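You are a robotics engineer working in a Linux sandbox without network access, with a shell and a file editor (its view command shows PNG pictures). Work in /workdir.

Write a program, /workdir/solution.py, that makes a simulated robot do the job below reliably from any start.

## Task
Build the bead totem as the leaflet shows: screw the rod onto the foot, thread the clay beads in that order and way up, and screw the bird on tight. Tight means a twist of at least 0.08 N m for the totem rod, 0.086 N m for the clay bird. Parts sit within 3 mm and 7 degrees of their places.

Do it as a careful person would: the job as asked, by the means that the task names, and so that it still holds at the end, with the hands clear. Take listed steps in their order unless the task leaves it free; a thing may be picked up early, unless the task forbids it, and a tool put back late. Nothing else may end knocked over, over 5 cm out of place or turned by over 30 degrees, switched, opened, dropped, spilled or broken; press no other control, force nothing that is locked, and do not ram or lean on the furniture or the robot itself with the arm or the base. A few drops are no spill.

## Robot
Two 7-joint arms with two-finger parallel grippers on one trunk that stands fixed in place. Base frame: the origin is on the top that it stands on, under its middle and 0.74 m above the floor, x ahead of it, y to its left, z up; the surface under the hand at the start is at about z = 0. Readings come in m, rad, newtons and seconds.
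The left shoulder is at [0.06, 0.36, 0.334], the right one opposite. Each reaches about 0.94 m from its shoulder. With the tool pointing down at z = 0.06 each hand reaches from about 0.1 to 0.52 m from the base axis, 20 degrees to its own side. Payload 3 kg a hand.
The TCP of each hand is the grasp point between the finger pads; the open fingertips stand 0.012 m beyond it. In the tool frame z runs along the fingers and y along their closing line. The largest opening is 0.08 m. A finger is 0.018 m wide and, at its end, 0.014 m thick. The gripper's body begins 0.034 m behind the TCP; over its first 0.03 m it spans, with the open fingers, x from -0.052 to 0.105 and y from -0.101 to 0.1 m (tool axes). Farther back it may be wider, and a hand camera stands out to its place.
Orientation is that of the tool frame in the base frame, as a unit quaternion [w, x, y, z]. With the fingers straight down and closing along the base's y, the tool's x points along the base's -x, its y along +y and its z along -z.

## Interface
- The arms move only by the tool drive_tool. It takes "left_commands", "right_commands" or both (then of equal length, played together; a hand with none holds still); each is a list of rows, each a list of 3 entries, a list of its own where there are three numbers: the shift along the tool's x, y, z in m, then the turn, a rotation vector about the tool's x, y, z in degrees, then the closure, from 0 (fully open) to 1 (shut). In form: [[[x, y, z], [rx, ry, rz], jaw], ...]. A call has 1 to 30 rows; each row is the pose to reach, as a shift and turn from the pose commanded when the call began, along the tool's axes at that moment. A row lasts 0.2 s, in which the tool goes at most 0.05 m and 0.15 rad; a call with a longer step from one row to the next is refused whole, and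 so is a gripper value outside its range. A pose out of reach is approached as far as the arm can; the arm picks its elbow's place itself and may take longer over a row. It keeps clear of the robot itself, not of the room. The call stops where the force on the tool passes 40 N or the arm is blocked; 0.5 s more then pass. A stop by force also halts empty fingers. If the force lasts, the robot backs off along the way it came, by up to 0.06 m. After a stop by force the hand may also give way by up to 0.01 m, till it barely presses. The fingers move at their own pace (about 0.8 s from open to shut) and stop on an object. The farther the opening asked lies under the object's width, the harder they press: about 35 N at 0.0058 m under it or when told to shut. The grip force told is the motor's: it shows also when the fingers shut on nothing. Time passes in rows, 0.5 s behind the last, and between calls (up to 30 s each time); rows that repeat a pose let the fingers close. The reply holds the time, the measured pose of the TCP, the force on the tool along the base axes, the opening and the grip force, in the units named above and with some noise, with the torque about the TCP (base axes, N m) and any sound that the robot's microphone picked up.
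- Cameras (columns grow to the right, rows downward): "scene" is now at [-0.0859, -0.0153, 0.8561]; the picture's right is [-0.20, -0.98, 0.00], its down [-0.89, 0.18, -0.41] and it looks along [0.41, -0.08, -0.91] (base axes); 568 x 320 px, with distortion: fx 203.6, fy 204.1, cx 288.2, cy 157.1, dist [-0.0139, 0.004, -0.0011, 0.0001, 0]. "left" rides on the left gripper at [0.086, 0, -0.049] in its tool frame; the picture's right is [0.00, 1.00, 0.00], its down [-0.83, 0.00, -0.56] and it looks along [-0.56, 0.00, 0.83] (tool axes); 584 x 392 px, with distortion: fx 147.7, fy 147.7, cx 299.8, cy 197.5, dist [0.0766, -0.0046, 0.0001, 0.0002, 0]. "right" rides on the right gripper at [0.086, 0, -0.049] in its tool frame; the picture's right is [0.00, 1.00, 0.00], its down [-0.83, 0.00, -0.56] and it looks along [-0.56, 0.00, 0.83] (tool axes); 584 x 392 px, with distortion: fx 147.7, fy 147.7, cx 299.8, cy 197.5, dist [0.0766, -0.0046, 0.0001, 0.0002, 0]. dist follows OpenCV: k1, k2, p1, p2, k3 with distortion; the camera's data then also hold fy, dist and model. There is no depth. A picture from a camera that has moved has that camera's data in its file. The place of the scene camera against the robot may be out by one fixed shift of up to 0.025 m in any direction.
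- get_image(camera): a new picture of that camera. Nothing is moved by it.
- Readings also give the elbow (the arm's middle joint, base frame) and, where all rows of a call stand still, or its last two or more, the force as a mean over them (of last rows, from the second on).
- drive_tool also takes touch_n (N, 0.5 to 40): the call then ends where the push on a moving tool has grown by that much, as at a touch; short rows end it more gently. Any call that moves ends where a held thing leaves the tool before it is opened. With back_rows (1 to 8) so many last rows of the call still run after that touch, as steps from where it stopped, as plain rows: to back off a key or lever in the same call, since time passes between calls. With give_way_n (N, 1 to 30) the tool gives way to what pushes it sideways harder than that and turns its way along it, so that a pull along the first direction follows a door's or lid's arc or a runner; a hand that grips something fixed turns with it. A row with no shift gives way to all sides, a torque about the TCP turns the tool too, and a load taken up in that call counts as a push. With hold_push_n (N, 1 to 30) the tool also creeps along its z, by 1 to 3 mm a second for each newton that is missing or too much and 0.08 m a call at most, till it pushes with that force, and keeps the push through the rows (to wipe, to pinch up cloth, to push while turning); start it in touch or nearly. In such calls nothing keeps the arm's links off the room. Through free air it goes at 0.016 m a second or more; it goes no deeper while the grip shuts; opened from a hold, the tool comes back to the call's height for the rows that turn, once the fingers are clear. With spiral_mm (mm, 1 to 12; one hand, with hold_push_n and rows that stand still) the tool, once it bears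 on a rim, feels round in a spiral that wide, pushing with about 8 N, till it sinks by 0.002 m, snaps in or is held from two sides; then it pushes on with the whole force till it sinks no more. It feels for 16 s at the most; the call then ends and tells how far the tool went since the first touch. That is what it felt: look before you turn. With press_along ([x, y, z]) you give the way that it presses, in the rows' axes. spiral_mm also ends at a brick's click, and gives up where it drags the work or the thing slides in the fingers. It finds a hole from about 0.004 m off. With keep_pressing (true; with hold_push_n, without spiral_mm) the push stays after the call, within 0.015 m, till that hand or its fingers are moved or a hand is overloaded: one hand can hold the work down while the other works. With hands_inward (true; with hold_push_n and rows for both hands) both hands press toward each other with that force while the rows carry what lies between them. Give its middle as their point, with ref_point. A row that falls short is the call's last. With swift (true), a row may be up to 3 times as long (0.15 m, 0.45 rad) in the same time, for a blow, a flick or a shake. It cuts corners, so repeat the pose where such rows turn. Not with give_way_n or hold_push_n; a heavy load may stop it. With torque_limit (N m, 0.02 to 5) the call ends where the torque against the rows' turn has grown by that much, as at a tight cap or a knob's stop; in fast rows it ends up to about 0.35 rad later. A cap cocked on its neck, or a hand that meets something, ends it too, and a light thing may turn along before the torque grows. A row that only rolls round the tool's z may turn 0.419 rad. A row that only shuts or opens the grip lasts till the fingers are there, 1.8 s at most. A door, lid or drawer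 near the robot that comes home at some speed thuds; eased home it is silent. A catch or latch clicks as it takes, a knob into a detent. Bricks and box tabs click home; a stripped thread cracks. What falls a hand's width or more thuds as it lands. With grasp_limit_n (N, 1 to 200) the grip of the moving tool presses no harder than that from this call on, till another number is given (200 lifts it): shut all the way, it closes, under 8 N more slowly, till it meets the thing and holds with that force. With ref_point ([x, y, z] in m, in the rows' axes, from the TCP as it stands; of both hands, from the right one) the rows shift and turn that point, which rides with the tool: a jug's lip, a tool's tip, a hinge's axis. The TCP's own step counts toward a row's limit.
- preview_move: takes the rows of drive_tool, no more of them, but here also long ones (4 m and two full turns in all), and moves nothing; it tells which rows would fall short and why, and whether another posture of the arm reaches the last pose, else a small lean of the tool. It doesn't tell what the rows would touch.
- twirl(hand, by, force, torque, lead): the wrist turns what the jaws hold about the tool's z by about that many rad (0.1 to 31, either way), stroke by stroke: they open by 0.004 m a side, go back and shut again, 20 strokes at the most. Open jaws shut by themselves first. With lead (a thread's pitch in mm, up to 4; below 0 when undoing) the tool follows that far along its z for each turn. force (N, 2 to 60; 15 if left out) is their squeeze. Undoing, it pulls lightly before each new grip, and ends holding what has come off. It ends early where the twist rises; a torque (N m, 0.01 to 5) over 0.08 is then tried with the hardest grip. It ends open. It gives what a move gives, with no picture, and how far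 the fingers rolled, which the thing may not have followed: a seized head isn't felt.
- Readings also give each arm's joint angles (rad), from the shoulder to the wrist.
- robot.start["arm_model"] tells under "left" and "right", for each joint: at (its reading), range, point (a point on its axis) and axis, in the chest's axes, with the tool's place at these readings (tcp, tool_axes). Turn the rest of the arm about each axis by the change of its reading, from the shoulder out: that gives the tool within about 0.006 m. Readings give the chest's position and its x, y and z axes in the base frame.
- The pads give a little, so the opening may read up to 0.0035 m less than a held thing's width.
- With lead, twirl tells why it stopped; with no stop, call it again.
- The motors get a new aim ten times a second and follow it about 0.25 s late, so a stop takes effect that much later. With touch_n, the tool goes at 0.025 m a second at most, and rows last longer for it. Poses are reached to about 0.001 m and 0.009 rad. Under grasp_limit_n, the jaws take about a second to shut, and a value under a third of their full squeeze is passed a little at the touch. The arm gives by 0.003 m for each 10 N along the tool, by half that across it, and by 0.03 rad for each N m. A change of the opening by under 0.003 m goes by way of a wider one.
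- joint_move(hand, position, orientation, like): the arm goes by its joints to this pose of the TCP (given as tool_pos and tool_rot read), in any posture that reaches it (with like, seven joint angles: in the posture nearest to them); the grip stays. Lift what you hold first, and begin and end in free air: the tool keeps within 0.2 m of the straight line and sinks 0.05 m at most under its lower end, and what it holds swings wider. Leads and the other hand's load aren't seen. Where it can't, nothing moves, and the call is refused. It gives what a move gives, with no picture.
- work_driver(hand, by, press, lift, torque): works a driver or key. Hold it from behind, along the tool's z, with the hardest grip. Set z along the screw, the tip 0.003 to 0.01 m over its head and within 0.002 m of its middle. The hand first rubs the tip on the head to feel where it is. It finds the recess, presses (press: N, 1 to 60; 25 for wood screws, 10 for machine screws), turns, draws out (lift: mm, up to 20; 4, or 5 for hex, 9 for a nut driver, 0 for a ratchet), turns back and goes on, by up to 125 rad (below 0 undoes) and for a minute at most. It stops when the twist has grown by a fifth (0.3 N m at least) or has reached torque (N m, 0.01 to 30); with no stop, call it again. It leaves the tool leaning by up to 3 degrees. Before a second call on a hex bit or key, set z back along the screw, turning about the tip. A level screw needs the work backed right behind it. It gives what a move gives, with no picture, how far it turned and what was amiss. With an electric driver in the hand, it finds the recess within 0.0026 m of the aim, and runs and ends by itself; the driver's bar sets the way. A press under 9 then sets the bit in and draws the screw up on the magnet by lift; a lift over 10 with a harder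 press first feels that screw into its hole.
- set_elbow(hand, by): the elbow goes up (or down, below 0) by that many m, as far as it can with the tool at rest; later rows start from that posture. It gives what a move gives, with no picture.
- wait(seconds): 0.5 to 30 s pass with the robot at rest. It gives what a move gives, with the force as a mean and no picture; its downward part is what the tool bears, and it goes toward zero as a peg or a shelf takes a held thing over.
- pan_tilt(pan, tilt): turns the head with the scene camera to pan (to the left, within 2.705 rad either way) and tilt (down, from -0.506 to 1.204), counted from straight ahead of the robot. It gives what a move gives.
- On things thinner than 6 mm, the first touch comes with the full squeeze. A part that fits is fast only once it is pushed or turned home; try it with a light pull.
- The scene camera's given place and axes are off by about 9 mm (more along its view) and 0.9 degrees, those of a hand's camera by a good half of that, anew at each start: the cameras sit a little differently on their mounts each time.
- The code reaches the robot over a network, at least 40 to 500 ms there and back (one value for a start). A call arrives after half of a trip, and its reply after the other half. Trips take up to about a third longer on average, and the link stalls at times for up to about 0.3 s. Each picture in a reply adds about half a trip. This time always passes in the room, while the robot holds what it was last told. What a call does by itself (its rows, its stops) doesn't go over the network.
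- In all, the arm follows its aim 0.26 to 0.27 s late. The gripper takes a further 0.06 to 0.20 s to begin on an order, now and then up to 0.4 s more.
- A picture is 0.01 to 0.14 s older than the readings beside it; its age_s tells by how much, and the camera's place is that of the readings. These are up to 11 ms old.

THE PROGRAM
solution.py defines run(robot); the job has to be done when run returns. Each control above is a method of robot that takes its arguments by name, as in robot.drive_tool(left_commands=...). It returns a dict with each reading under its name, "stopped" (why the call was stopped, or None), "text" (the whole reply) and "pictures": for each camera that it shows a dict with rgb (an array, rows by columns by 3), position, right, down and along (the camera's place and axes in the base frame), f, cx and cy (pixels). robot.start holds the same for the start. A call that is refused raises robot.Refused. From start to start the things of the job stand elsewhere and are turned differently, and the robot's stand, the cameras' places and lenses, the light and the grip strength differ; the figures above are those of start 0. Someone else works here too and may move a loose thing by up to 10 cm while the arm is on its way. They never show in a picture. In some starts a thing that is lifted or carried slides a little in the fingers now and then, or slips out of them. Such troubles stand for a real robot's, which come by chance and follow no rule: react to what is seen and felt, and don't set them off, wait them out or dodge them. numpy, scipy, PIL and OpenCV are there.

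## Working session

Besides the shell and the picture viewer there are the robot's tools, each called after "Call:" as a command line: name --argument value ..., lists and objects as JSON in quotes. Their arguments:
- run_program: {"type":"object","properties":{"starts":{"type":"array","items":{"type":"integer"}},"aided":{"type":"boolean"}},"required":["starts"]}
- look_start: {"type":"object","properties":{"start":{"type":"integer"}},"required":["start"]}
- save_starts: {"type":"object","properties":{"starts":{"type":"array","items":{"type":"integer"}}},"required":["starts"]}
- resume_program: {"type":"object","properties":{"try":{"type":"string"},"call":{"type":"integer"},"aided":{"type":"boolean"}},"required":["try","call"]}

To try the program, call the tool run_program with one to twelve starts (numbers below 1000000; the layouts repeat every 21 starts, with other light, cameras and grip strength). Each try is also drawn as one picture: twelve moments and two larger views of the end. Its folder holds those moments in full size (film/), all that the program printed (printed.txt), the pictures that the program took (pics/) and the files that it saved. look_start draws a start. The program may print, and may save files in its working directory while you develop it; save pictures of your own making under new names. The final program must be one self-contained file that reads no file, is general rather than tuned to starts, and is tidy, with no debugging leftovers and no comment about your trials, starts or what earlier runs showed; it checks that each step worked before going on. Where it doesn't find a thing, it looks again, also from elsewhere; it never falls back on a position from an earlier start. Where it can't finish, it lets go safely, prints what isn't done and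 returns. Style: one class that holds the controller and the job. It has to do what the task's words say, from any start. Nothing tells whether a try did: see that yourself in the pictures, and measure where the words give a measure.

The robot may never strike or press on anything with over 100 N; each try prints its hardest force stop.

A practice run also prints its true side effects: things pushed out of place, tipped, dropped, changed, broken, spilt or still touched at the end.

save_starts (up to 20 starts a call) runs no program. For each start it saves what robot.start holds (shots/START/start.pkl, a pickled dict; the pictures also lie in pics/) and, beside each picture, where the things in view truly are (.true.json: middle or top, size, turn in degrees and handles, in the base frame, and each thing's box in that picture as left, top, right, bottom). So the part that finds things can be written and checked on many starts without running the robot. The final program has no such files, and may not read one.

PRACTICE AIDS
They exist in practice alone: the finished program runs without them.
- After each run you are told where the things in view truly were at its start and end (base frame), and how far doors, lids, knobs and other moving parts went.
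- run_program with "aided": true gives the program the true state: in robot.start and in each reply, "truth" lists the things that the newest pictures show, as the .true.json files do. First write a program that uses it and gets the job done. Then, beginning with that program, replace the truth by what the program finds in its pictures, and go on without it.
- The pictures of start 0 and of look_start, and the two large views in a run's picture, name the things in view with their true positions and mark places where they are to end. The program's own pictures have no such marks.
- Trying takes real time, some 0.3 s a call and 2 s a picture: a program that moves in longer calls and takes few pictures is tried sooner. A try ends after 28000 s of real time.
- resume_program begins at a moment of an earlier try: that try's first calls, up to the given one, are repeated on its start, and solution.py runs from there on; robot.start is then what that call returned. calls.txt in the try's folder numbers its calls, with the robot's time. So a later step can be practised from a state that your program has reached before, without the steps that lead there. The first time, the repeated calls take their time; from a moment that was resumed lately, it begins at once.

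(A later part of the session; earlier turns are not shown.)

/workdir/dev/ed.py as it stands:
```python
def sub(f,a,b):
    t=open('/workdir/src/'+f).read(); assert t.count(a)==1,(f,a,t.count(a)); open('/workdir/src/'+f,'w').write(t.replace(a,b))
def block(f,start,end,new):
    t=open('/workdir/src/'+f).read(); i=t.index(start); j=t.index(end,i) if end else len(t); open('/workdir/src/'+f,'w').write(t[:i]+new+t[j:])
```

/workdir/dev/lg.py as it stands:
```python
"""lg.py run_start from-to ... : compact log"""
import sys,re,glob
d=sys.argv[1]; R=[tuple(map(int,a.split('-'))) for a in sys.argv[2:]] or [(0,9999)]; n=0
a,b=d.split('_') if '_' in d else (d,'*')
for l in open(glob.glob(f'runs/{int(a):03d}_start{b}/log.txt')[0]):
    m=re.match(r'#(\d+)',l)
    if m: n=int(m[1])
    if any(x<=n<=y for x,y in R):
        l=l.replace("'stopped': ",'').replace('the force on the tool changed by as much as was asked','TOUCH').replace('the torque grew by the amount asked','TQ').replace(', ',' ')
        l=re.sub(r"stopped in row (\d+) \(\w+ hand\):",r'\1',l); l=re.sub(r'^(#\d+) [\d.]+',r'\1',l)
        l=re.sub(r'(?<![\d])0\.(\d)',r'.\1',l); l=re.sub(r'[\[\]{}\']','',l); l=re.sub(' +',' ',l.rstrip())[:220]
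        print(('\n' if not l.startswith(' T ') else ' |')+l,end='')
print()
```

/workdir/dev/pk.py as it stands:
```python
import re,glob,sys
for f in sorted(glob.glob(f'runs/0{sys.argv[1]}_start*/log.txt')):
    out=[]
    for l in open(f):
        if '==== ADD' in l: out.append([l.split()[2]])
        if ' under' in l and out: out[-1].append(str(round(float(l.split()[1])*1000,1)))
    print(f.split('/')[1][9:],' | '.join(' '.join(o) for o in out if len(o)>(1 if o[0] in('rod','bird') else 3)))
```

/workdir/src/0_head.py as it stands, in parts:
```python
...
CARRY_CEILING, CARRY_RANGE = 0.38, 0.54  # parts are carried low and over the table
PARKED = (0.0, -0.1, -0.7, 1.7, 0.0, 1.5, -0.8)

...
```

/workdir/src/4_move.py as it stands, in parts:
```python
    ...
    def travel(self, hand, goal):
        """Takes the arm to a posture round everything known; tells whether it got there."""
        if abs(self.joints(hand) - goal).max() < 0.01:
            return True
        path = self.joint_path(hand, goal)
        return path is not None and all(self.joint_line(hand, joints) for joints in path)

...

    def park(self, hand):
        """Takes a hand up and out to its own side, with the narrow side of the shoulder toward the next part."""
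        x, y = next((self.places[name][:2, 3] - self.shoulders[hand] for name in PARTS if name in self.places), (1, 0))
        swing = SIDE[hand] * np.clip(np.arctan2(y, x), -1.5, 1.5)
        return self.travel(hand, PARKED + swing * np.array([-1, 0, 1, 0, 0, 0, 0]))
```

```bash
cd /workdir; python3 dev/t3.py 12 rod | cut -c1-200 | (head -5; echo; tail -12); for n in 48 54; do awk '/ADD rod/,/ADD drum/' runs/022_start$n/log.txt | cut -c1-160 | head -9; done
```

```text
{'foot': array([ 0.23, -0.1 ]), 'drum': array([ 0.369, -0.398]), 'ball': array([ 0.338, -0.067]), 'bowl': array([0.127, 0.117]), 'barrel': array([0.301, 0.075]), 'wheel': array([0.295, 0.211]), 'cone'
0 left 0 lean 0 yaw 45 [ 0.27  -0.39   0.177] [151.  81. 203. 129. -11. 197.  70. 581.  27.] [ 0.74  1.56  1.7   0.94 -1.64  1.68 -0.68] 0.166
0 left 0 lean 0 yaw 68 [ 0.27  -0.39   0.177] [149.  81. 203. 116. -14. 197.  95. 587.   7.] [ 0.77  1.28  1.19  0.95 -1.11  1.45 -0.32] 0.447
0 right no ik
1 left 59 lean -15 yaw 22 [ 0.2707 -0.3897  0.1769] [150.  81. 192. 143.  26. 198.  84. 568.  69.] [ 0.71  1.21  1.06  1.03 -0.74  1.26 -1.23] 0.515

==== ADD rod cpu 9
#44 67.8 enter/travel l [0.7087, 0.2229, 0.5278] F [0.8, 0.0, -0.3] o 0.0798 0.1 
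#45 69.7 enter/travel l [0.434, -0.3282, 0.4962] F [0.6, 0.0, -0.8] o 0.0798 0.1 
#46 71.2 approach/enter/travel l [0.4624, -0.267, 0.2357] F [-0.2, 1.1, 0.5] o 0.0798 0.0 
#47 72.7 approach/enter/travel l [0.27, -0.3885, 0.227] F [-0.8, -1.1, 0.2] o 0.0798 0.1 
#48 73.8 pick/approach/look l [0.2699, -0.3885, 0.2272] F [0.11, 0.03, 0.08] o 0.0798 0.0 
   refine rod ends 1 0.46 [ 0.2737 -0.3885  0.012 ] yaw 0 tilt 0
#50 75.5 pick l [0.2734, -0.3886, 0.2218] F [-0.23, 0.08, -0.14] o 0.0283 0.0 
#51 78.3 pick l [0.2754, -0.3889, 0.1774] F [0.07, -0.33, -0.3] o 0.0283 0.0 
==== ADD rod cpu 9
#44 68.3 enter/travel l [0.7075, 0.2233, 0.5312] F [-0.5, 0.2, 0.6] o 0.08 0.0 
#45 70.0 enter/travel l [0.4317, -0.3287, 0.5003] F [0.5, 0.0, 0.9] o 0.08 0.1 
#46 72.2 approach/enter/travel l [0.4616, -0.2694, 0.2385] F [-0.6, -0.9, 0.1] o 0.08 0.1 
#47 73.7 approach/enter/travel l [0.27, -0.3893, 0.2273] F [0.2, -0.6, 0.3] o 0.08 0.1 
#48 74.8 pick/approach/look l [0.27, -0.3893, 0.2274] F [0.15, 0.03, 0.08] o 0.08 0.1 
   refine rod ends 1 0.52 [ 0.2707 -0.3902  0.012 ] yaw 0 tilt 0
#50 76.4 pick l [0.2713, -0.3906, 0.2216] F [-0.24, 0.22, 0.12] o 0.028 0.0 
#51 79.2 pick l [0.2706, -0.3894, 0.1773] F [-0.05, 0.14, -0.12] o 0.028 0.1 
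```

```bash
cd /workdir; python3 - <<'E'
import sys; sys.path.insert(0,'dev')
from ed import *
block('4_move.py','    def park(self, hand):',None,'''    def park(self, hand):
        """Takes a hand up and out to its own side, clear of the work and of the other arm."""
        return self.travel(hand, np.array(PARKED))

''')
sub('0_head.py','PARKED = (0.0, -0.1, -0.7,','PARKED = (0.7, -0.15, -1.4,')
E
dev/build.sh dev/log.py dev/f1.py; export OMP_NUM_THREADS=1; (python3 dev/t2.py 0 2 4 6 8 10 12 14 16 18 20 > /tmp/a0 2>&1 & python3 dev/t2.py 1 3 5 7 9 11 13 15 17 19 > /tmp/a1 2>&1; wait); cat /tmp/a0 /tmp/a1 | cut -c1-260;  python3 dev/t3.py 12 rod | cut -c1-200 | sed -n 2,3p
```

```text
0 rod r0 6.0/2.1 m4 3s|dru l0 2.7/3.3 m7 2s|flo l-15 3.9/1.6 m8 3s|bow l42 5.3/0.1 m4 2s 21
2 rod r0 6.0/2.1 m4 3s|blo l-27 12.6R/1.1 m5 2s 19
4 rod r0 6.0/2.1 m4 3s 18
6 flo l-15 7.1/3.8 m5 2s|bir r45 12.2R/0.6 m4 3s 21
8 bal r0 1.4/1.0 m8 3s 21
10 bir r55 15.7R/2.5 m5 3s 21
12 flo l42 7.0/0.2 m6 3s 22
14  18
16 bal l-15 3.3/0.8 m9 3s 18
18 rod r0 6.0/2.1 m4 3s|whe l42 6.9/0.0 m4 2s 19
20  19
1 rod r0 6.0/2.1 m4 3s|flo l-25 5.1/4.5 m4 2s 20
3 con l-25 5.9/0.1 m4 2s 20
5 blo l-25 6.8/1.2 m6 2s 18
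7 bal l-25 5.4/2.2 m5 2s 18
9 bir l20 10.2R/0.3 m4 3s 21
11 whe r0 3.6/0.4 m9 3s 21
13  20
15  18
17  21
19 rod r0 6.0/2.1 m4 3s 20
0 left 10 lean 0 yaw 45 [ 0.27  -0.39   0.177] [151.  81. 203. 129.  10. 197.  70. 581.  27.] [ 0.74  1.56  1.7   0.94 -1.64  1.68 -0.68] 0.166
0 left 10 lean 0 yaw 68 [ 0.27  -0.39   0.177] [149.  81. 203. 116.   7. 197.  95. 587.   7.] [ 0.77  1.28  1.19  0.95 -1.11  1.45 -0.32] 0.447
```

Call:
run_program --starts '[21,36,44,54,56,58,59,60,61,62,64,66]' --aided true

```text
start 21: the program ran to its end; ended at 922 s after 535 calls; force stops 0; side effects: none; picture: runs/025_start21/film.png
truly, at the start (base frame, m): clay drum bead middle [0.269, -0.339, 0.01], turned 97.0 degrees; clay ball bead middle [0.191, 0.116, 0.015], turned 81.0 degrees; clay flower bead middle [0.148, -0.237, 0.008], turned 179.0 degrees; clay bowl bead middle [0.112, -0.041, 0.011], turned 98.0 degrees; clay barrel bead middle [0.408, -0.116, 0.009], turned -161.0 degrees; clay block bead middle [0.507, -0.358, 0.01], turned -150.0 degrees; clay wheel bead middle [0.435, -0.201, 0.008], turned 75.0 degrees; clay cone bead middle [0.325, -0.546, 0.012], turned -18.0 degrees; totem rod middle [0.32, -0.44, 0.107], turned 180.0 degrees; clay bird middle [0.399, 0.064, 0.023], turned 11.0 degrees; leaflet middle [0.592, -0.079, 0.133], turned -89.0 degrees; totem foot middle [0.28, -0.15, 0.022], turned -90.0 degrees
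truly, at the end (base frame, m): clay drum bead middle [0.279, -0.15, 0.058], turned -46.0 degrees; clay ball bead middle [0.281, -0.149, 0.083], turned 21.0 degrees; clay flower bead middle [0.28, -0.149, 0.106], turned -45.0 degrees; clay bowl bead middle [0.28, -0.15, 0.125], turned 123.0 degrees; clay barrel bead middle [0.28, -0.15, 0.144], turned 11.0 degrees; clay block bead middle [0.28, -0.15, 0.163], turned -90.0 degrees; clay wheel bead middle [0.28, -0.149, 0.181], turned 56.0 degrees; clay cone bead middle [0.28, -0.15, 0.201], turned 49.0 degrees; totem rod middle [0.28, -0.15, 0.128], turned -95.0 degrees; clay bird middle [0.28, -0.149, 0.236], turned -85.0 degrees
174 moved
The totem is built.
922.0 cpu 39

start 36: the program ran to its end; ended at 1113 s after 649 calls; force stops 0; side effects: none; picture: runs/025_start36/film.png
truly, at the start (base frame, m): clay drum bead middle [0.46, -0.455, 0.01], turned 28.0 degrees; clay ball bead middle [0.401, 0.026, 0.015], turned -58.0 degrees; clay flower bead middle [0.366, -0.488, 0.008], turned 25.0 degrees; clay bowl bead middle [0.283, 0.046, 0.011], turned 20.0 degrees; clay barrel bead middle [0.189, 0.07, 0.009], turned -17.0 degrees; clay block bead middle [0.268, -0.291, 0.01], turned -50.0 degrees; clay wheel bead middle [0.067, -0.081, 0.008], turned 108.0 degrees; clay cone bead middle [0.159, -0.234, 0.012], turned -53.0 degrees; totem rod middle [0.32, -0.39, 0.107], turned 180.0 degrees; clay bird middle [0.365, 0.137, 0.023], turned -160.0 degrees; leaflet middle [0.562, -0.035, 0.133], turned -89.0 degrees; totem foot middle [0.28, -0.1, 0.022], turned -90.0 degrees
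truly, at the end (base frame, m): clay drum bead middle [0.281, -0.1, 0.058], turned 56.0 degrees; clay ball bead middle [0.28, -0.1, 0.083], turned 21.0 degrees; clay flower bead middle [0.28, -0.101, 0.106], turned 135.0 degrees; clay bowl bead middle [0.28, -0.101, 0.125], turned -12.0 degrees; clay barrel bead middle [0.28, -0.101, 0.144], turned -79.0 degrees; clay block bead middle [0.279, -0.1, 0.163], turned 135.0 degrees; clay wheel bead middle [0.28, -0.101, 0.181], turned 78.0 degrees; clay cone bead middle [0.28, -0.101, 0.201], turned -10.0 degrees; totem rod middle [0.28, -0.1, 0.128], turned -84.0 degrees; clay bird middle [0.28, -0.101, 0.236], turned 106.0 degrees
217 slid flower
217 the flower slid in the fingers
295 the bowl did not come up with the hand
322 moved
504 slid cone
504 the cone slid in the fingers
The totem is built.
1113.4 cpu 54

start 44: the program ran to its end; ended at 982 s after 570 calls; force stops 0; side effects: none; picture: runs/025_start44/film.png
truly, at the start (base frame, m): clay drum bead middle [0.443, -0.219, 0.01], turned 175.0 degrees; clay ball bead middle [0.275, -0.037, 0.015], turned -107.0 degrees; clay flower bead middle [0.323, -0.353, 0.008], turned -125.0 degrees; clay bowl bead middle [0.295, 0.115, 0.011], turned 17.0 degrees; clay barrel bead middle [0.401, -0.116, 0.009], turned 4.0 degrees; clay block bead middle [0.195, -0.344, 0.01], turned 146.0 degrees; clay wheel bead middle [0.406, -0.015, 0.008], turned -1.0 degrees; clay cone bead middle [0.465, -0.315, 0.012], turned -8.0 degrees; totem rod middle [0.32, -0.44, 0.107], turned 180.0 degrees; clay bird middle [0.247, 0.031, 0.023], turned -163.0 degrees; leaflet middle [0.605, -0.07, 0.133], turned -90.0 degrees; totem foot middle [0.28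, -0.15, 0.022], turned -90.0 degrees
truly, at the end (base frame, m): clay drum bead middle [0.28, -0.151, 0.058], turned -124.0 degrees; clay ball bead middle [0.28, -0.15, 0.083], turned 29.0 degrees; clay flower bead middle [0.28, -0.151, 0.106], turned 45.0 degrees; clay bowl bead middle [0.28, -0.151, 0.125], turned -57.0 degrees; clay barrel bead middle [0.28, -0.151, 0.144], turned -170.0 degrees; clay block bead middle [0.28, -0.151, 0.163], turned 33.0 degrees; clay wheel bead middle [0.28, -0.151, 0.181], turned 168.0 degrees; clay cone bead middle [0.279, -0.151, 0.201], turned -31.0 degrees; totem rod middle [0.28, -0.15, 0.128], turned -73.0 degrees; clay bird middle [0.28, -0.151, 0.236], turned 94.0 degrees
The totem is built.
982.0 cpu 44

start 54: the program ran to its end; ended at 1201 s after 690 calls; force stops 0; side effects: none; picture: runs/025_start54/film.png
truly, at the start (base frame, m): clay drum bead middle [0.369, -0.398, 0.01], turned -6.0 degrees; clay ball bead middle [0.338, -0.067, 0.015], turned -96.0 degrees; clay flower bead middle [0.061, -0.196, 0.008], turned 27.0 degrees; clay bowl bead middle [0.127, 0.117, 0.011], turned 159.0 degrees; clay barrel bead middle [0.301, 0.075, 0.009], turned -109.0 degrees; clay block bead middle [0.156, -0.228, 0.01], turned 71.0 degrees; clay wheel bead middle [0.295, 0.211, 0.008], turned 130.0 degrees; clay cone bead middle [0.303, -0.261, 0.012], turned 11.0 degrees; totem rod middle [0.27, -0.39, 0.107], turned 180.0 degrees; clay bird middle [0.162, 0.023, 0.023], turned -6.0 degrees; leaflet middle [0.532, -0.031, 0.133], turned -96.0 degrees; totem foot middle [0.23, -0.1, 0.022], turned -90.0 degrees
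truly, at the end (base frame, m): clay drum bead middle [0.23, -0.101, 0.058], turned 118.0 degrees; clay ball bead middle [0.23, -0.101, 0.083], turned 99.0 degrees; clay flower bead middle [0.229, -0.101, 0.106], turned -7.0 degrees; clay bowl bead middle [0.229, -0.101, 0.125], turned -40.0 degrees; clay block bead middle [0.23, -0.101, 0.163], turned -143.0 degrees; clay wheel bead middle [0.229, -0.101, 0.181], turned -87.0 degrees; clay cone bead middle [0.23, -0.101, 0.201], turned 5.0 degrees; totem rod middle [0.23, -0.101, 0.128], turned -84.0 degrees; clay bird middle [0.23, -0.101, 0.236], turned 79.0 degrees
554 the hole of the bird was not found
596 the bird did not come up with the hand
The totem is built.
1201.4 cpu 52

start 56: the program ran to its end; ended at 1022 s after 595 calls; force stops 0; side effects: none; picture: runs/025_start56/film.png
truly, at the start (base frame, m): clay drum bead middle [0.346, -0.188, 0.01], turned -61.0 degrees; clay ball bead middle [0.338, 0.139, 0.015], turned -115.0 degrees; clay flower bead middle [0.141, -0.121, 0.008], turned 137.0 degrees; clay bowl bead middle [0.245, 0.135, 0.011], turned 147.0 degrees; clay barrel bead middle [0.401, -0.002, 0.009], turned -75.0 degrees; clay block bead middle [0.42, -0.107, 0.01], turned 148.0 degrees; clay wheel bead middle [0.145, 0.025, 0.008], turned -106.0 degrees; clay cone bead middle [0.062, -0.145, 0.012], turned 167.0 degrees; totem rod middle [0.32, -0.34, 0.107], turned 180.0 degrees; clay bird middle [0.448, 0.195, 0.023], turned -126.0 degrees; leaflet middle [0.58, -0.105, 0.133], turned -93.0 degrees; totem foot middle [0.28, -0.05, 0.022], turned -90.0 degrees
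truly, at the end (base frame, m): clay drum bead middle [0.28, -0.051, 0.058], turned -38.0 degrees; clay ball bead middle [0.28, -0.05, 0.083], turned 175.0 degrees; clay flower bead middle [0.279, -0.05, 0.106], turned -4.0 degrees; clay bowl bead middle [0.279, -0.05, 0.125], turned 118.0 degrees; clay barrel bead middle [0.279, -0.05, 0.144], turned -15.0 degrees; clay block bead middle [0.28, -0.05, 0.163], turned -94.0 degrees; clay wheel bead middle [0.28, -0.05, 0.181], turned 120.0 degrees; clay cone bead middle [0.28, -0.049, 0.201], turned -175.0 degrees; totem rod middle [0.28, -0.05, 0.128], turned -83.0 degrees; clay bird middle [0.28, -0.049, 0.236], turned -101.0 degrees; leaflet middle [0.589, 0.57, 0.133], turned -90.0 degrees
266 slid bowl
266 the bowl slid in the fingers
344 slid barrel
The totem is built.
1022.4 cpu 47

start 58: the program ran to its end; ended at 1240 s after 619 calls; force stops 0; side effects: none; picture: runs/025_start58/film.png
truly, at the start (base frame, m): clay drum bead middle [0.239, -0.27, 0.01], turned -49.0 degrees; clay ball bead middle [0.059, -0.119, 0.015], turned -95.0 degrees; clay flower bead middle [0.438, -0.123, 0.008], turned -138.0 degrees; clay bowl bead middle [0.424, 0.243, 0.011], turned 115.0 degrees; clay barrel bead middle [0.465, 0.018, 0.009], turned 57.0 degrees; clay block bead middle [0.442, -0.222, 0.01], turned -116.0 degrees; clay wheel bead middle [0.115, 0.18, 0.008], turned 130.0 degrees; clay cone bead middle [0.432, -0.34, 0.012], turned 105.0 degrees; totem rod middle [0.32, -0.34, 0.107], turned 180.0 degrees; clay bird middle [0.314, 0.156, 0.023], turned 38.0 degrees; leaflet middle [0.601, -0.065, 0.133], turned -91.0 degrees; totem foot middle [0.28, -0.05, 0.022], turned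 -90.0 degrees
truly, at the end (base frame, m): clay drum bead middle [0.28, -0.052, 0.058], turned 147.0 degrees; clay ball bead middle [0.28, -0.051, 0.083], turned 80.0 degrees; clay flower bead middle [0.28, -0.051, 0.106], turned 179.0 degrees; clay bowl bead middle [0.28, -0.052, 0.125], turned 125.0 degrees; clay barrel bead middle [0.28, -0.052, 0.144], turned 34.0 degrees; clay wheel bead middle [0.28, -0.052, 0.181], turned 56.0 degrees; clay cone bead middle [0.279, -0.052, 0.201], turned 172.0 degrees; totem rod middle [0.28, -0.051, 0.128], turned -85.0 degrees; clay bird middle [0.28, -0.052, 0.236], turned 83.0 degrees; leaflet middle [0.589, 0.57, 0.133], turned -90.0 degrees
364 slid block
364 the block slid in the fingers
516 slid bird
516 the bird slid in the fingers
The totem is built.
1239.5 cpu 47

start 59: the program ran to its end; ended at 970 s after 574 calls; force stops 0; side effects: none; picture: runs/025_start59/film.png
truly, at the start (base frame, m): clay drum bead middle [0.235, -0.287, 0.01], turned 105.0 degrees; clay ball bead middle [0.129, 0.092, 0.015], turned -55.0 degrees; clay flower bead middle [0.338, -0.255, 0.008], turned -153.0 degrees; clay bowl bead middle [0.106, -0.095, 0.011], turned -123.0 degrees; clay barrel bead middle [0.183, 0.157, 0.009], turned 164.0 degrees; clay block bead middle [0.411, 0.023, 0.01], turned -36.0 degrees; clay wheel bead middle [0.046, 0.152, 0.008], turned 14.0 degrees; clay cone bead middle [0.393, -0.461, 0.012], turned -141.0 degrees; totem rod middle [0.32, -0.34, 0.107], turned 180.0 degrees; clay bird middle [0.267, 0.094, 0.023], turned 90.0 degrees; leaflet middle [0.591, -0.098, 0.133], turned -93.0 degrees
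truly, at the end (base frame, m): clay drum bead middle [0.279, -0.049, 0.058], turned -169.0 degrees; clay ball bead middle [0.28, -0.05, 0.083], turned 169.0 degrees; clay flower bead middle [0.279, -0.05, 0.106], turned 0.0 degrees; clay bowl bead middle [0.279, -0.05, 0.125], turned 55.0 degrees; clay block bead middle [0.28, -0.049, 0.163], turned 44.0 degrees; clay wheel bead middle [0.279, -0.049, 0.181], turned -170.0 degrees; clay cone bead middle [0.279, -0.049, 0.201], turned -29.0 degrees; totem rod middle [0.28, -0.05, 0.128], turned -83.0 degrees; clay bird middle [0.279, -0.05, 0.236], turned 83.0 degrees; leaflet middle [0.589, 0.57, 0.133], turned -90.0 degrees
132 moved
271 slid bowl
271 the bowl slid in the fingers
The totem is built.
969.6 cpu 48

start 60: the program ran to its end; ended at 908 s after 520 calls; force stops 0; side effects: none; picture: runs/025_start60/film.png
truly, at the start (base frame, m): clay drum bead middle [0.436, -0.509, 0.01], turned -100.0 degrees; clay ball bead middle [0.246, 0.083, 0.015], turned -23.0 degrees; clay flower bead middle [0.301, -0.324, 0.008], turned -66.0 degrees; clay bowl bead middle [0.328, 0.066, 0.011], turned -46.0 degrees; clay barrel bead middle [0.24, 0.002, 0.009], turned -97.0 degrees; clay block bead middle [0.41, -0.059, 0.01], turned -21.0 degrees; clay wheel bead middle [0.106, -0.034, 0.008], turned 98.0 degrees; clay cone bead middle [0.413, -0.189, 0.012], turned 39.0 degrees; totem rod middle [0.32, -0.44, 0.107], turned 180.0 degrees; clay bird middle [0.465, 0.138, 0.023], turned -110.0 degrees; leaflet middle [0.572, -0.193, 0.133], turned -92.0 degrees; totem foot middle [0.28, -0.15, 0.022], turned -90.0 degrees
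truly, at the end (base frame, m): clay drum bead middle [0.279, -0.151, 0.058], turned 56.0 degrees; clay ball bead middle [0.279, -0.151, 0.083], turned -67.0 degrees; clay flower bead middle [0.279, -0.151, 0.106], turned 134.0 degrees; clay bowl bead middle [0.279, -0.151, 0.125], turned 80.0 degrees; clay barrel bead middle [0.28, -0.15, 0.144], turned 56.0 degrees; clay block bead middle [0.279, -0.151, 0.163], turned 45.0 degrees; clay wheel bead middle [0.279, -0.151, 0.181], turned 124.0 degrees; clay cone bead middle [0.28, -0.151, 0.201], turned 16.0 degrees; totem rod middle [0.28, -0.151, 0.128], turned -95.0 degrees; clay bird middle [0.28, -0.15, 0.236], turned -97.0 degrees
The totem is built.
907.6 cpu 39

start 61: the program ran to its end; ended at 1034 s after 577 calls; force stops 0; side effects: none; picture: runs/025_start61/film.png
truly, at the start (base frame, m): clay drum bead middle [0.289, -0.334, 0.01], turned -35.0 degrees; clay ball bead middle [0.089, 0.128, 0.015], turned -141.0 degrees; clay flower bead middle [0.183, -0.551, 0.008], turned -135.0 degrees; clay bowl bead middle [0.406, 0.114, 0.011], turned -167.0 degrees; clay barrel bead middle [0.428, -0.259, 0.009], turned 134.0 degrees; clay block bead middle [0.132, -0.2, 0.01], turned -118.0 degrees; clay wheel bead middle [0.203, 0.058, 0.008], turned 23.0 degrees; clay cone bead middle [0.116, -0.071, 0.012], turned 98.0 degrees; totem rod middle [0.32, -0.44, 0.107], turned 180.0 degrees; clay bird middle [0.371, -0.012, 0.023], turned -26.0 degrees; leaflet middle [0.6, -0.102, 0.133], turned -92.0 degrees; totem foot middle [0.28, -0.15, 0.022], turned -90.0 degrees
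truly, at the end (base frame, m): clay drum bead middle [0.281, -0.152, 0.058], turned -105.0 degrees; clay ball bead middle [0.28, -0.151, 0.083], turned 60.0 degrees; clay flower bead middle [0.28, -0.151, 0.106], turned 87.0 degrees; clay bowl bead middle [0.28, -0.152, 0.125], turned -81.0 degrees; clay barrel bead middle [0.28, -0.151, 0.144], turned -172.0 degrees; clay block bead middle [0.28, -0.151, 0.163], turned 30.0 degrees; clay wheel bead middle [0.28, -0.151, 0.181], turned 152.0 degrees; clay cone bead middle [0.28, -0.152, 0.201], turned 96.0 degrees; totem rod middle [0.28, -0.151, 0.128], turned -95.0 degrees; clay bird middle [0.28, -0.15, 0.236], turned -88.0 degrees
The totem is built.
1034.4 cpu 39

start 62: the program ran to its end; ended at 1277 s after 675 calls; force stops 0; side effects: none; picture: runs/025_start62/film.png
truly, at the start (base frame, m): clay drum bead middle [0.202, -0.29, 0.01], turned -2.0 degrees; clay ball bead middle [0.116, 0.086, 0.015], turned -27.0 degrees; clay flower bead middle [0.174, -0.19, 0.008], turned 125.0 degrees; clay bowl bead middle [0.367, 0.268, 0.011], turned -57.0 degrees; clay barrel bead middle [0.414, 0.058, 0.009], turned -50.0 degrees; clay block bead middle [0.22, 0.073, 0.01], turned 127.0 degrees; clay wheel bead middle [0.22, 0.184, 0.008], turned -72.0 degrees; clay cone bead middle [0.157, -0.052, 0.012], turned 45.0 degrees; totem rod middle [0.32, -0.34, 0.107], turned 180.0 degrees; clay bird middle [0.388, 0.134, 0.023], turned 42.0 degrees; leaflet middle [0.577, -0.011, 0.133], turned -91.0 degrees
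truly, at the end (base frame, m): clay drum bead middle [0.28, -0.049, 0.058], turned 42.0 degrees; clay ball bead middle [0.279, -0.049, 0.083], turned -137.0 degrees; clay flower bead middle [0.28, -0.049, 0.106], turned 180.0 degrees; clay bowl bead middle [0.28, -0.05, 0.125], turned 56.0 degrees; clay barrel bead middle [0.28, -0.049, 0.144], turned -78.0 degrees; clay block bead middle [0.28, -0.05, 0.163], turned -90.0 degrees; clay wheel bead middle [0.28, -0.05, 0.181], turned -101.0 degrees; clay cone bead middle [0.28, -0.049, 0.201], turned 67.0 degrees; totem rod middle [0.28, -0.049, 0.128], turned -86.0 degrees; clay bird middle [0.28, -0.05, 0.236], turned 83.0 degrees; leaflet middle [0.589, 0.57, 0.133], turned -90.0 degrees
228 slid flower
277 slid flower
277 the flower slid in the fingers
323 slid flower
323 the flower slid in the fingers
327 slid flower
The totem is built.
1276.4 cpu 56

start 64: the program ran to its end; ended at 1169 s after 558 calls; force stops 0; side effects: none; picture: runs/025_start64/film.png
truly, at the start (base frame, m): clay drum bead middle [0.348, -0.319, 0.01], turned -1.0 degrees; clay ball bead middle [0.393, -0.237, 0.015], turned -110.0 degrees; clay flower bead middle [0.217, -0.387, 0.008], turned -33.0 degrees; clay bowl bead middle [0.299, 0.087, 0.011], turned 5.0 degrees; clay barrel bead middle [0.132, 0.004, 0.009], turned -107.0 degrees; clay block bead middle [0.081, -0.176, 0.01], turned -4.0 degrees; clay wheel bead middle [0.133, 0.114, 0.008], turned 125.0 degrees; clay cone bead middle [0.422, -0.077, 0.012], turned 129.0 degrees; totem rod middle [0.32, -0.44, 0.107], turned 180.0 degrees; clay bird middle [0.427, 0.104, 0.023], turned -22.0 degrees; leaflet middle [0.599, -0.203, 0.133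], turned -88.0 degrees; totem foot middle [0.28, -0.15, 0.022], turned -90.0 degrees
truly, at the end (base frame, m): clay drum bead middle [0.279, -0.149, 0.058], turned 156.0 degrees; clay ball bead middle [0.279, -0.148, 0.083], turned 137.0 degrees; clay flower bead middle [0.28, -0.149, 0.106], turned 179.0 degrees; clay bowl bead middle [0.28, -0.149, 0.125], turned -80.0 degrees; clay barrel bead middle [0.28, -0.149, 0.144], turned 78.0 degrees; clay block bead middle [0.28, -0.149, 0.163], turned 180.0 degrees; clay wheel bead middle [0.279, -0.149, 0.181], turned -56.0 degrees; clay cone bead middle [0.279, -0.149, 0.201], turned 128.0 degrees; totem rod middle [0.279, -0.149, 0.128], turned -108.0 degrees; clay bird middle [0.279, -0.148, 0.236], turned -96.0 degrees
342 slid block
342 the block slid in the fingers
The totem is built.
1168.6 cpu 43

start 66: the program ran to its end; ended at 1230 s after 680 calls; force stops 0; side effects: none; picture: runs/025_start66/film.png
truly, at the start (base frame, m): clay drum bead middle [0.29, -0.102, 0.01], turned -122.0 degrees; clay ball bead middle [0.147, 0.135, 0.015], turned 21.0 degrees; clay flower bead middle [0.138, -0.043, 0.008], turned -133.0 degrees; clay bowl bead middle [0.055, 0.16, 0.011], turned 160.0 degrees; clay barrel bead middle [0.356, -0.053, 0.009], turned 89.0 degrees; clay block bead middle [0.377, -0.331, 0.01], turned 170.0 degrees; clay wheel bead middle [0.283, 0.212, 0.008], turned 3.0 degrees; clay cone bead middle [0.186, -0.308, 0.012], turned 140.0 degrees; totem rod middle [0.32, -0.24, 0.107], turned 180.0 degrees; clay bird middle [0.359, 0.333, 0.023], turned -92.0 degrees; leaflet middle [0.595, -0.03, 0.133], turned -87.0 degrees; totem foot middle [0.28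, 0.05, 0.022], turned -90.0 degrees
truly, at the end (base frame, m): clay drum bead middle [0.28, 0.05, 0.058], turned -124.0 degrees; clay ball bead middle [0.279, 0.049, 0.083], turned -115.0 degrees; clay flower bead middle [0.279, 0.049, 0.106], turned -46.0 degrees; clay bowl bead middle [0.279, 0.05, 0.125], turned -12.0 degrees; clay block bead middle [0.28, 0.05, 0.163], turned 179.0 degrees; clay wheel bead middle [0.28, 0.049, 0.181], turned -12.0 degrees; clay cone bead middle [0.279, 0.049, 0.201], turned 69.0 degrees; totem rod middle [0.28, 0.049, 0.128], turned -118.0 degrees; clay bird middle [0.279, 0.05, 0.236], turned -74.0 degrees; leaflet middle [0.589, 0.67, 0.133], turned -90.0 degrees
452 slid cone
452 the cone slid in the fingers
578 the hole of the bird was not found
The totem is built.
1230.0 cpu 53
```

```bash
cd /workdir; cp -r src src_bak3; python3 dev/pk.py 25; grep -h "TWIST" runs/025_start*/log.txt | grep -v " 0.07 " | awk '{print $2,$3,$4}' | sort | uniq -c
```

```text
21 rod 38.2 | block 214.9 209.5 200.4 | wheel 215.2 209.5 209.3 201.0 | cone 215.4 208.5 201.3 | bird 216.9
36 rod 38.1 | flower 221.4 215.9 201.2 | bird 216.9
44 rod 38.2 | drum 214.5 209.6 201.8 | bird 216.9
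54 rod 38.4 | drum 214.6 209.4 200.8 | flower 215.6 209.7 200.9 | bowl 214.9 209.9 200.5 | barrel 214.9 208.6 200.8 | block 215.0 210.5 211.3 211.6 200.9 | cone 214.7 209.5 201.0 | bird 223.8 222.8 224.4 219.6 224.7 224.5 221.9 224.6 223.3 | bird 217.2
56 rod 38.3 | bird 217.2
58 rod 38.3 | drum 214.8 209.9 201.5 | barrel 214.9 209.1 201.8 | bird 221.5 217.0
59 rod 38.2 | block 215.1 209.1 201.1 | bird 217.3
60 rod 38.0 | bird 217.0
61 rod 38.1 | drum 215.2 209.8 200.9 | flower 220.9 222.9 215.3 209.2 209.4 201.2 | barrel 215.4 210.0 209.6 210.0 201.5 | block 215.1 209.2 201.4 | wheel 214.7 209.3 201.2 | bird 217.3
62 rod 43.4 38.6 | drum 214.8 209.7 201.2 | barrel 215.1 209.5 200.6 | block 215.3 209.4 200.7 | wheel 214.8 209.6 200.8 | bird 217.0
64 rod 38.1 | bowl 215.2 208.9 201.3 | wheel 214.9 208.7 200.5 | bird 217.4
66 rod 38.1 | barrel 215.1 209.5 201.3 | bird 219.5 219.6 224.8 223.8 219.6 224.7 223.6 224.7 224.4 | bird 217.0
     24 bird 0.135 False
     12 bird 0.135 True
      1 rod 0.095 True
      1 rod 0.11 False
      2 rod 0.11 True
     21 rod 0.135 False
      9 rod 0.135 True
```

View /workdir/runs/025_start54/film.png

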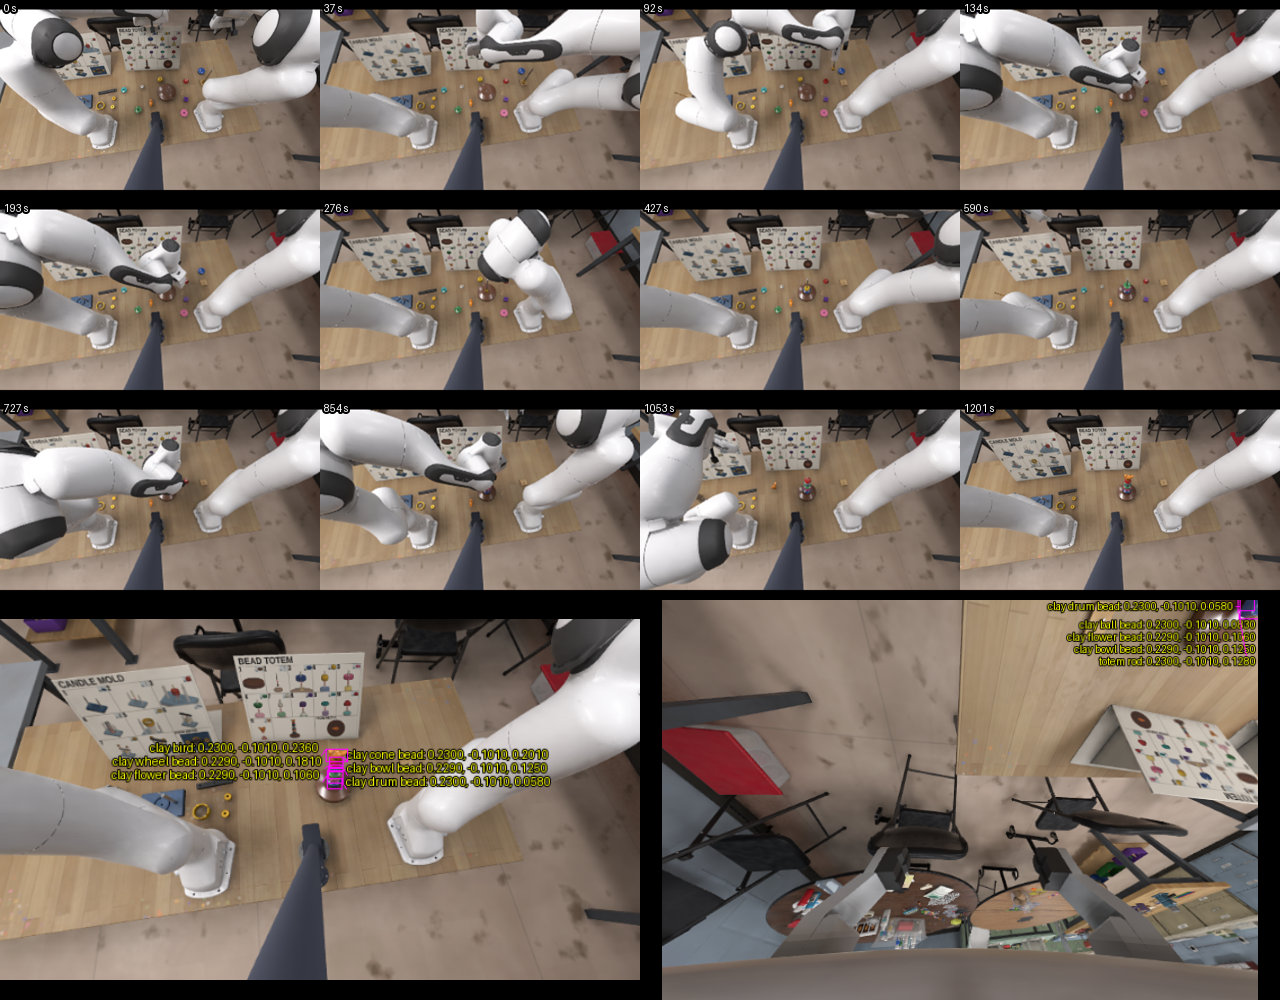

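```bash
cd /workdir; python3 dev/lg.py 25_54 508-532 | cut -c1-260; python3 dev/lg.py 25_66 535-562 | cut -c1-260
```

```text
#508 enter/travel l .2594 .0267 .3269 F -.2 -1.3 -.2 o .0799 .1
#509 approach/enter/travel l .163 .0235 .0742 F .7 .2 -.8 o .0799 .1
#510 pick/approach/look l .1629 .0234 .0744 F .06 .07 .03 o .0799 .0
 refine bird 1 .75 .1624 .0223 0. yaw -6 tilt 0
#512 pick l .1632 .0219 .0683 F -.59 -.04 .14 o .0455 .2
#513 pick l .1625 .0225 .023 F .04 -.03 -.13 o .0455 .0
#514 pick/look l .1625 .0225 .023 F .0 .08 .28 o .0455 .1
#516 pick/settle l .1616 .0229 .024 F -.14 .22 .14 o .0455 .1
#517 pick/settle l .1612 .0219 .0249 F -.02 -.44 .11 o .0455 .0
#518 pick/settle l .1625 .0229 .0236 F -.1 -.11 -.04 o .0455 .1
#519 pick/settle l .162 .0218 .0246 F -.19 .16 .33 o .0455 .0
#520 pick/set_jaw l .162 .0219 .0246 F .04 .11 .36 o .0254 20.8 | T bird .162 .022 .023 -6.0 0
#521 pick l .1608 .0227 .0749 F .34 .64 -.56 o .0254 21.2 | T bird .16 .023 .073 -5.0 0
#522 pick/look l .1607 .0227 .0749 F .11 -.23 -.5 o .0254 21.2
 check_grip bird .57 .1603 .0228 .0488
 check_grip bird .56 .1607 .0228 .0488
#524 screw/set_jaw l .1607 .0227 .0749 F -.03 .12 -.24 o .0252 21.3
#525 approach/enter/travel l .2246 .0816 .1943 F 1.2 .1 -.4 o .0252 20.8 | T bird .224 .081 .193 -14.0 39
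#526 approach/enter/travel l .2298 -.1011 .2876 F .6 .2 .1 o .0252 21.0 | T bird .23 -.101 .285 124.0 4
#527 screw/carry/approach/look l .2299 -.1006 .2877 F .13 -.21 -.31 o .0252 21.1 | T bird .23 -.101 .285 124.0 3
 check_grip bird .57 .2299 -.1005 .2611
 check_grip bird .5 .2301 -.1008 .2616
 refine foot 1 .55 .2299 -.1016 0. yaw 0 tilt 0
#529 screw/carry l .2286 -.1016 .2598 F .2 -.22 -.59 o .0252 21.0 | T bird .229 -.102 .257 124.0 3
#530 screw/carry/look l .2286 -.1016 .2598 F -.06 -.12 -.6 o .0252 21.4
 check_grip bird .55 .2284 -.1011 .2337
 check_grip bird .53 .2288 -.1018 .2337
 refine foot 1 .4 .2302 -.1015 0. yaw 0 tilt 0
#532 start_thread/put_over/settle l .2309 -.1009 .25 F .08 -.17 -.65 o .0252 20.9 | T bird .231 -.101 .248 124.0 4

#535 screw/set_jaw r .3591 .3314 .0743 F -.09 .03 -.38 o .0251 41.3
#536 approach/enter/travel r .2787 .0494 .2871 F -.6 1.1 -.6 o .0246 40.1 | T bird .278 .05 .284 -11.0 3
#537 screw/carry/approach/look r .2789 .0496 .2872 F -.12 .2 -.38 o .0246 40.2 | T bird .279 .05 .285 -12.0 3
 check_grip bird .68 .2795 .0495 .2593
 check_grip bird .49 .2792 .0495 .2613
 refine foot 1 .7 .2802 .0493 0. yaw 0 tilt 0
#539 screw/carry r .2797 .0489 .2601 F .15 .03 -.88 o .0246 39.6 | T bird .279 .049 .258 -12.0 3
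#540 screw/carry/look r .2797 .049 .2601 F .3 -.13 -.47 o .0246 40.1
 check_grip bird .67 .2803 .0489 .2327
 check_grip bird .53 .28 .0489 .2342
 refine foot 1 .69 .2803 .0496 0. yaw 0 tilt 0
#542 start_thread/put_over/settle r .2798 .0501 .2497 F -.39 .0 -.55 o .0246 39.7 | T bird .28 .05 .247 -11.0 3
#543 start_thread/put_over/settle r .2808 .0502 .2509 F .13 -.15 -.44 o .0246 40.2 | T bird .281 .05 .248 -12.0 3
#544 start_thread/put_over/settle r .2796 .049 .2506 F -.17 .26 -.09 o .0246 40.1 | T bird .279 .049 .248 -12.0 3
#545 start_thread/put_over/settle r .2796 .0497 .2498 F -.15 .44 -.38 o .0246 40.4 | T bird .279 .05 .247 -11.0 3
#546 screw/start_thread/put_over r .2796 .0505 .2439 F -1.2 -.1 1.0 o .0246 40.0 6 TOUCH | T bird .279 .051 .241 -11.0 3
 under .2195
#547 start_thread/put_over/settle r .2784 .0504 .2505 F -.06 -.43 -.15 o .0246 39.5 | T bird .278 .051 .248 -11.0 4
#548 start_thread/put_over/settle r .2794 .0504 .2499 F .19 .1 -.36 o .0246 39.9 | T bird .279 .05 .248 -11.0 3
#549 screw/start_thread/put_over r .2797 .0507 .244 F .2 .5 1.1 o .0246 40.3 6 TOUCH | T bird .279 .051 .241 -11.0 3
 under .2196
#550 start_thread/put_over/settle r .2795 .0483 .2501 F .11 .33 -.55 o .0246 40.1 | T block .28 .05 .163 180.0 0 | T bird .279 .048 .247 -11.0 3
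#551 start_thread/put_over/settle r .2808 .0472 .2497 F -.03 .1 -.33 o .0246 39.7 | T bird .28 .047 .247 -11.0 4
#552 start_thread/put_over/settle r .2795 .0482 .2518 F -.26 -.37 -.08 o .0246 40.4 | T bird .279 .048 .249 -11.0 4
#553 start_thread/put_over/settle r .2804 .0481 .2505 F .11 .28 -.37 o .0246 40.2 | T bird .28 .048 .248 -12.0 3
#554 screw/start_thread/put_over r .2806 .0476 .2492 F -.1 .8 -.1 o .0246 40.0 3 TOUCH | T bird .28 .048 .246 -12.0 3
 under .2248
#555 start_thread/put_over/settle r .2806 .0514 .2498 F -.22 .45 -.35 o .0246 39.4 | T bird .28 .051 .247 -12.0 3
#556 start_thread/put_over/settle r .2816 .0511 .2504 F .24 -.08 -.82 o .0246 39.7 | T bird .281 .051 .248 -12.0 4
#557 screw/start_thread/put_over r .2815 .0513 .2482 F -.6 -.2 -1.0 o .0246 40.0 4 TOUCH | T bird .281 .052 .246 -12.0 4
 under .2238
#558 start_thread/put_over/settle r .2772 .0496 .2504 F .19 -.17 -.49 o .0246 40.3 | T bird .277 .05 .248 -12.0 3
#559 start_thread/put_over/settle r .2772 .0496 .2504 F .04 .27 -.57 o .0246 40.2
#560 start_thread/put_over/settle r .2782 .0483 .2503 F .02 .02 -.69 o .0246 40.4 | T bird .278 .049 .248 -11.0 3
#561 start_thread/put_over/settle r .2778 .0497 .251 F -.29 .16 -.07 o .0246 39.8 | T bird .277 .05 .248 -12.0 3
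#562 screw/start_thread/put_over r .2787 .0503 .244 F 1.3 1.6 1.0 o .0246 39.5 6 TOUCH | T cone .279 .05 .201 70.0 0 | T bird .278 .051 .241 -12.0 3
 under .2196
```

```bash
cd /workdir; python3 dev/lg.py 25_54 560-597 | cut -c1-220; python3 dev/lg.py 25_36 286-296 | cut -c1-220
```

```text
#560 set_down/lower l .2999 .1297 .0265 F .1 .4 -.1 o .025 20.9 14 TOUCH | T bird .3 .13 .024 120.0 4
#561 set_down/lower/let_go/set_jaw l .2999 .1297 .0264 F -.14 -.2 .04 o .0796 .0 | T bird .299 .129 .023 120.0 0
#562 set_down/lower/draw_back l .3002 .1302 .0874 F -.28 .37 .47 o .0796 .1
#563 park/travel l .546 .3104 .3464 F .5 -.4 -.8 o .0796 .1
#564 park/travel l .4195 .7537 .4992 F -.2 .0 .2 o .0796 .1
#565 free_hands/park/travel l .4641 .7285 .4833 F .3 -.1 .5 o .0796 .0
#566 free_hands/park/travel r .4641 -.7279 .483 F -.6 .1 -.5 o .0801 .0
#567 enter/travel r .6274 -.2979 .3981 F .4 .8 .1 o .0801 .0
#568 enter/travel r .4034 .0954 .2529 F .6 .1 -1.1 o .0801 .0
#569 look_round/enter/travel r .3695 .1692 .1261 F .5 -.9 -.9 o .0801 .0
#570 seek/look_round/look r .3696 .1692 .1261 F -.29 -.25 -.04 o .0801 .1
#572 look_round/enter/travel r .2739 .1139 .1266 F .1 .9 -.3 o .0801 .0
#573 seek/look_round/look r .2739 .1138 .1264 F .28 -.15 .28 o .0801 .1
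#575 look_round/enter/travel r .3005 .0991 .1263 F -.6 .5 -.3 o .0801 .1
#576 seek/look_round/look r .3004 .0992 .1263 F .32 -.04 .22 o .0801 .0
#578 look_round/park/travel l .4639 .7284 .4828 F .0 .9 -.1 o .0796 .0
#579 look_round/park/travel r .3502 .1826 .2193 F .1 .4 -.2 o .0801 .0
#580 park/travel r .64 -.2436 .4118 F .6 .2 .0 o .0801 .2
#581 park/travel r .4648 -.7271 .4827 F .5 .2 .7 o .0801 .0
 refine foot 1 .51 .2298 -.1 0. yaw 0 tilt 0
 refine bird 3 .82 .2992 .1303 0. yaw 119 tilt 0
==== ADD bird cpu 44
#582 enter/travel r .5897 -.312 .3996 F -.6 .3 -.8 o .0801 .0
#583 enter/travel r .3242 .0498 .3683 F -.9 .0 .2 o .0801 .1
#584 approach/enter/travel r .2991 .1301 .0735 F -.1 .0 .4 o .0801 .1
#585 pick/approach/look r .2991 .1302 .0744 F -.02 .0 .11 o .0801 .1
 refine bird 1 .83 .2987 .1307 0. yaw 119 tilt 0
#587 pick r .2993 .1301 .0682 F -.04 .15 -.35 o .0459 .1
#588 pick r .2981 .1308 .0239 F -.1 .32 -.02 o .0459 .2
#589 pick/look r .2981 .1309 .0239 F -.27 -.04 -.22 o .0459 .0
#591 pick/settle r .2982 .1309 .0239 F -.44 .1 .18 o .0459 .0
#592 pick/set_jaw r .2982 .1309 .0238 F -.05 -.06 -.07 o .0258 21.3
#593 pick r .2977 .1299 .0741 F -.22 .04 .62 o .0 16.5 8 the held thing left the tool | T bird .305 .133 .023 145.0 0
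#594 pick/set_jaw r .2977 .13 .0741 F -.12 -.1 -.09 o .046 .0
#595 pick r .2991 .1301 .0742 F -.07 .03 -.09 o .046 .1
#596 pick/set_jaw r .2991 .1301 .0741 F .11 -.08 .05 o .08 .0
SETBACK the bird did not come up with the hand
#597 free_hands/park/travel l .464 .7281 .4823 F -.5 -.2 .7 o .0796 .1

#286 pick r .2828 .0465 .0641 F .2 .17 .13 o .0678 .1
#287 pick r .2833 .0456 .0195 F -.06 .2 -.07 o .0678 .1
#288 pick/look r .2832 .0456 .0195 F -.29 -.23 -.2 o .0678 .1
#290 pick/settle r .2831 .0463 .019 F .18 -.34 .1 o .0678 .1
#291 pick/set_jaw r .2832 .0464 .0189 F .01 .06 -.05 o .0474 20.7
#292 pick r .2826 .0458 .0679 F -.24 -.72 1.65 o .0233 .0 8 the held thing left the tool | T bowl .282 .045 .011 18.0 0
#293 pick/set_jaw r .2828 .0459 .0679 F .0 .15 -.04 o .0683 .0
#294 pick r .283 .0458 .069 F .05 -.09 .45 o .0683 .1
#295 pick/set_jaw r .283 .0458 .0689 F -.17 -.04 .0 o .0801 .1
SETBACK the bowl did not come up with the hand
#296 free_hands/park/travel l .4641 .7284 .483 F .0 -.3 -1.0 o .0799 .0
```

```bash
cd /workdir; cat dev/e9.py; for s in 21 54 66; do grep -h "TWIST" runs/025_start$s/log.txt | tr '\n' ';' | sed 's/ *TWIST//g'; echo; done
```

```text
def run(robot):
    s = DevBase(robot); h = 'left'; s.jaw[h] = .75
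    home = s.tool(h); home = s.pointing((.2803, .0497, home[2, 3]), s.yaw_of(home))
    for k in range(14):
        s.jaw[h] = 1.
        try: st = s.roll(h, np.pi, np.pi / 12, torque_limit=.07, grasp_limit_n=200, give_way_n=1)
        except robot.Refused as e:
            print(e); st = s.roll(h, np.pi, np.pi / 12, grasp_limit_n=200, give_way_n=1)
        s.log('   tilt', np.degrees(s.tool(h)[:2, 2]), s.now[h + '_moment'], s.now['text'][:300] if k == 0 else '')
        turned = (s.yaw_of(home) - s.yaw_of(s.tool(h)) + 1) % (2 * np.pi) - 1
        home[2, 3] -= PITCH * turned / (2 * np.pi)
        s.jaw[h] = .75
        s.roll(h, -turned, 0.4, float(s.tool(h)[2, 3] - home[2, 3]))
        if st: break
 rod 0.135 False 180.4 grip 30.5; rod 0.07 True 169.0 grip 39.1; rod 0.135 True 8.9 grip 38.8; bird 0.135 False 180.2 grip 36.6; bird 0.07 True 16.1 grip 39.0; bird 0.135 False 22.5 grip 39.2; bird 0.135 True 12.3 grip 38.5;
 rod 0.135 False 180.1 grip 21.1; rod 0.07 True 166.5 grip 21.2; rod 0.135 False 22.9 grip 20.8; rod 0.135 False 22.9 grip 20.9; rod 0.135 False 23.0 grip 21.3; rod 0.11 False 22.8 grip 21.1; rod 0.095 True 3.0 grip 21.1; bird 0.135 False 180.6 grip 20.9; bird 0.07 True 16.2 grip 21.1; bird 0.135 False 22.8 grip 21.0; bird 0.135 True 19.2 grip 21.1;
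 rod 0.135 False 180.3 grip 18.7; rod 0.07 True 171.0 grip 44.5; rod 0.135 True 6.9 grip 43.4; bird 0.135 False 180.5 grip 41.2; bird 0.07 True 16.3 grip 44.0; bird 0.135 False 22.8 grip 44.4; bird 0.135 True 12.6 grip 44.1;
```

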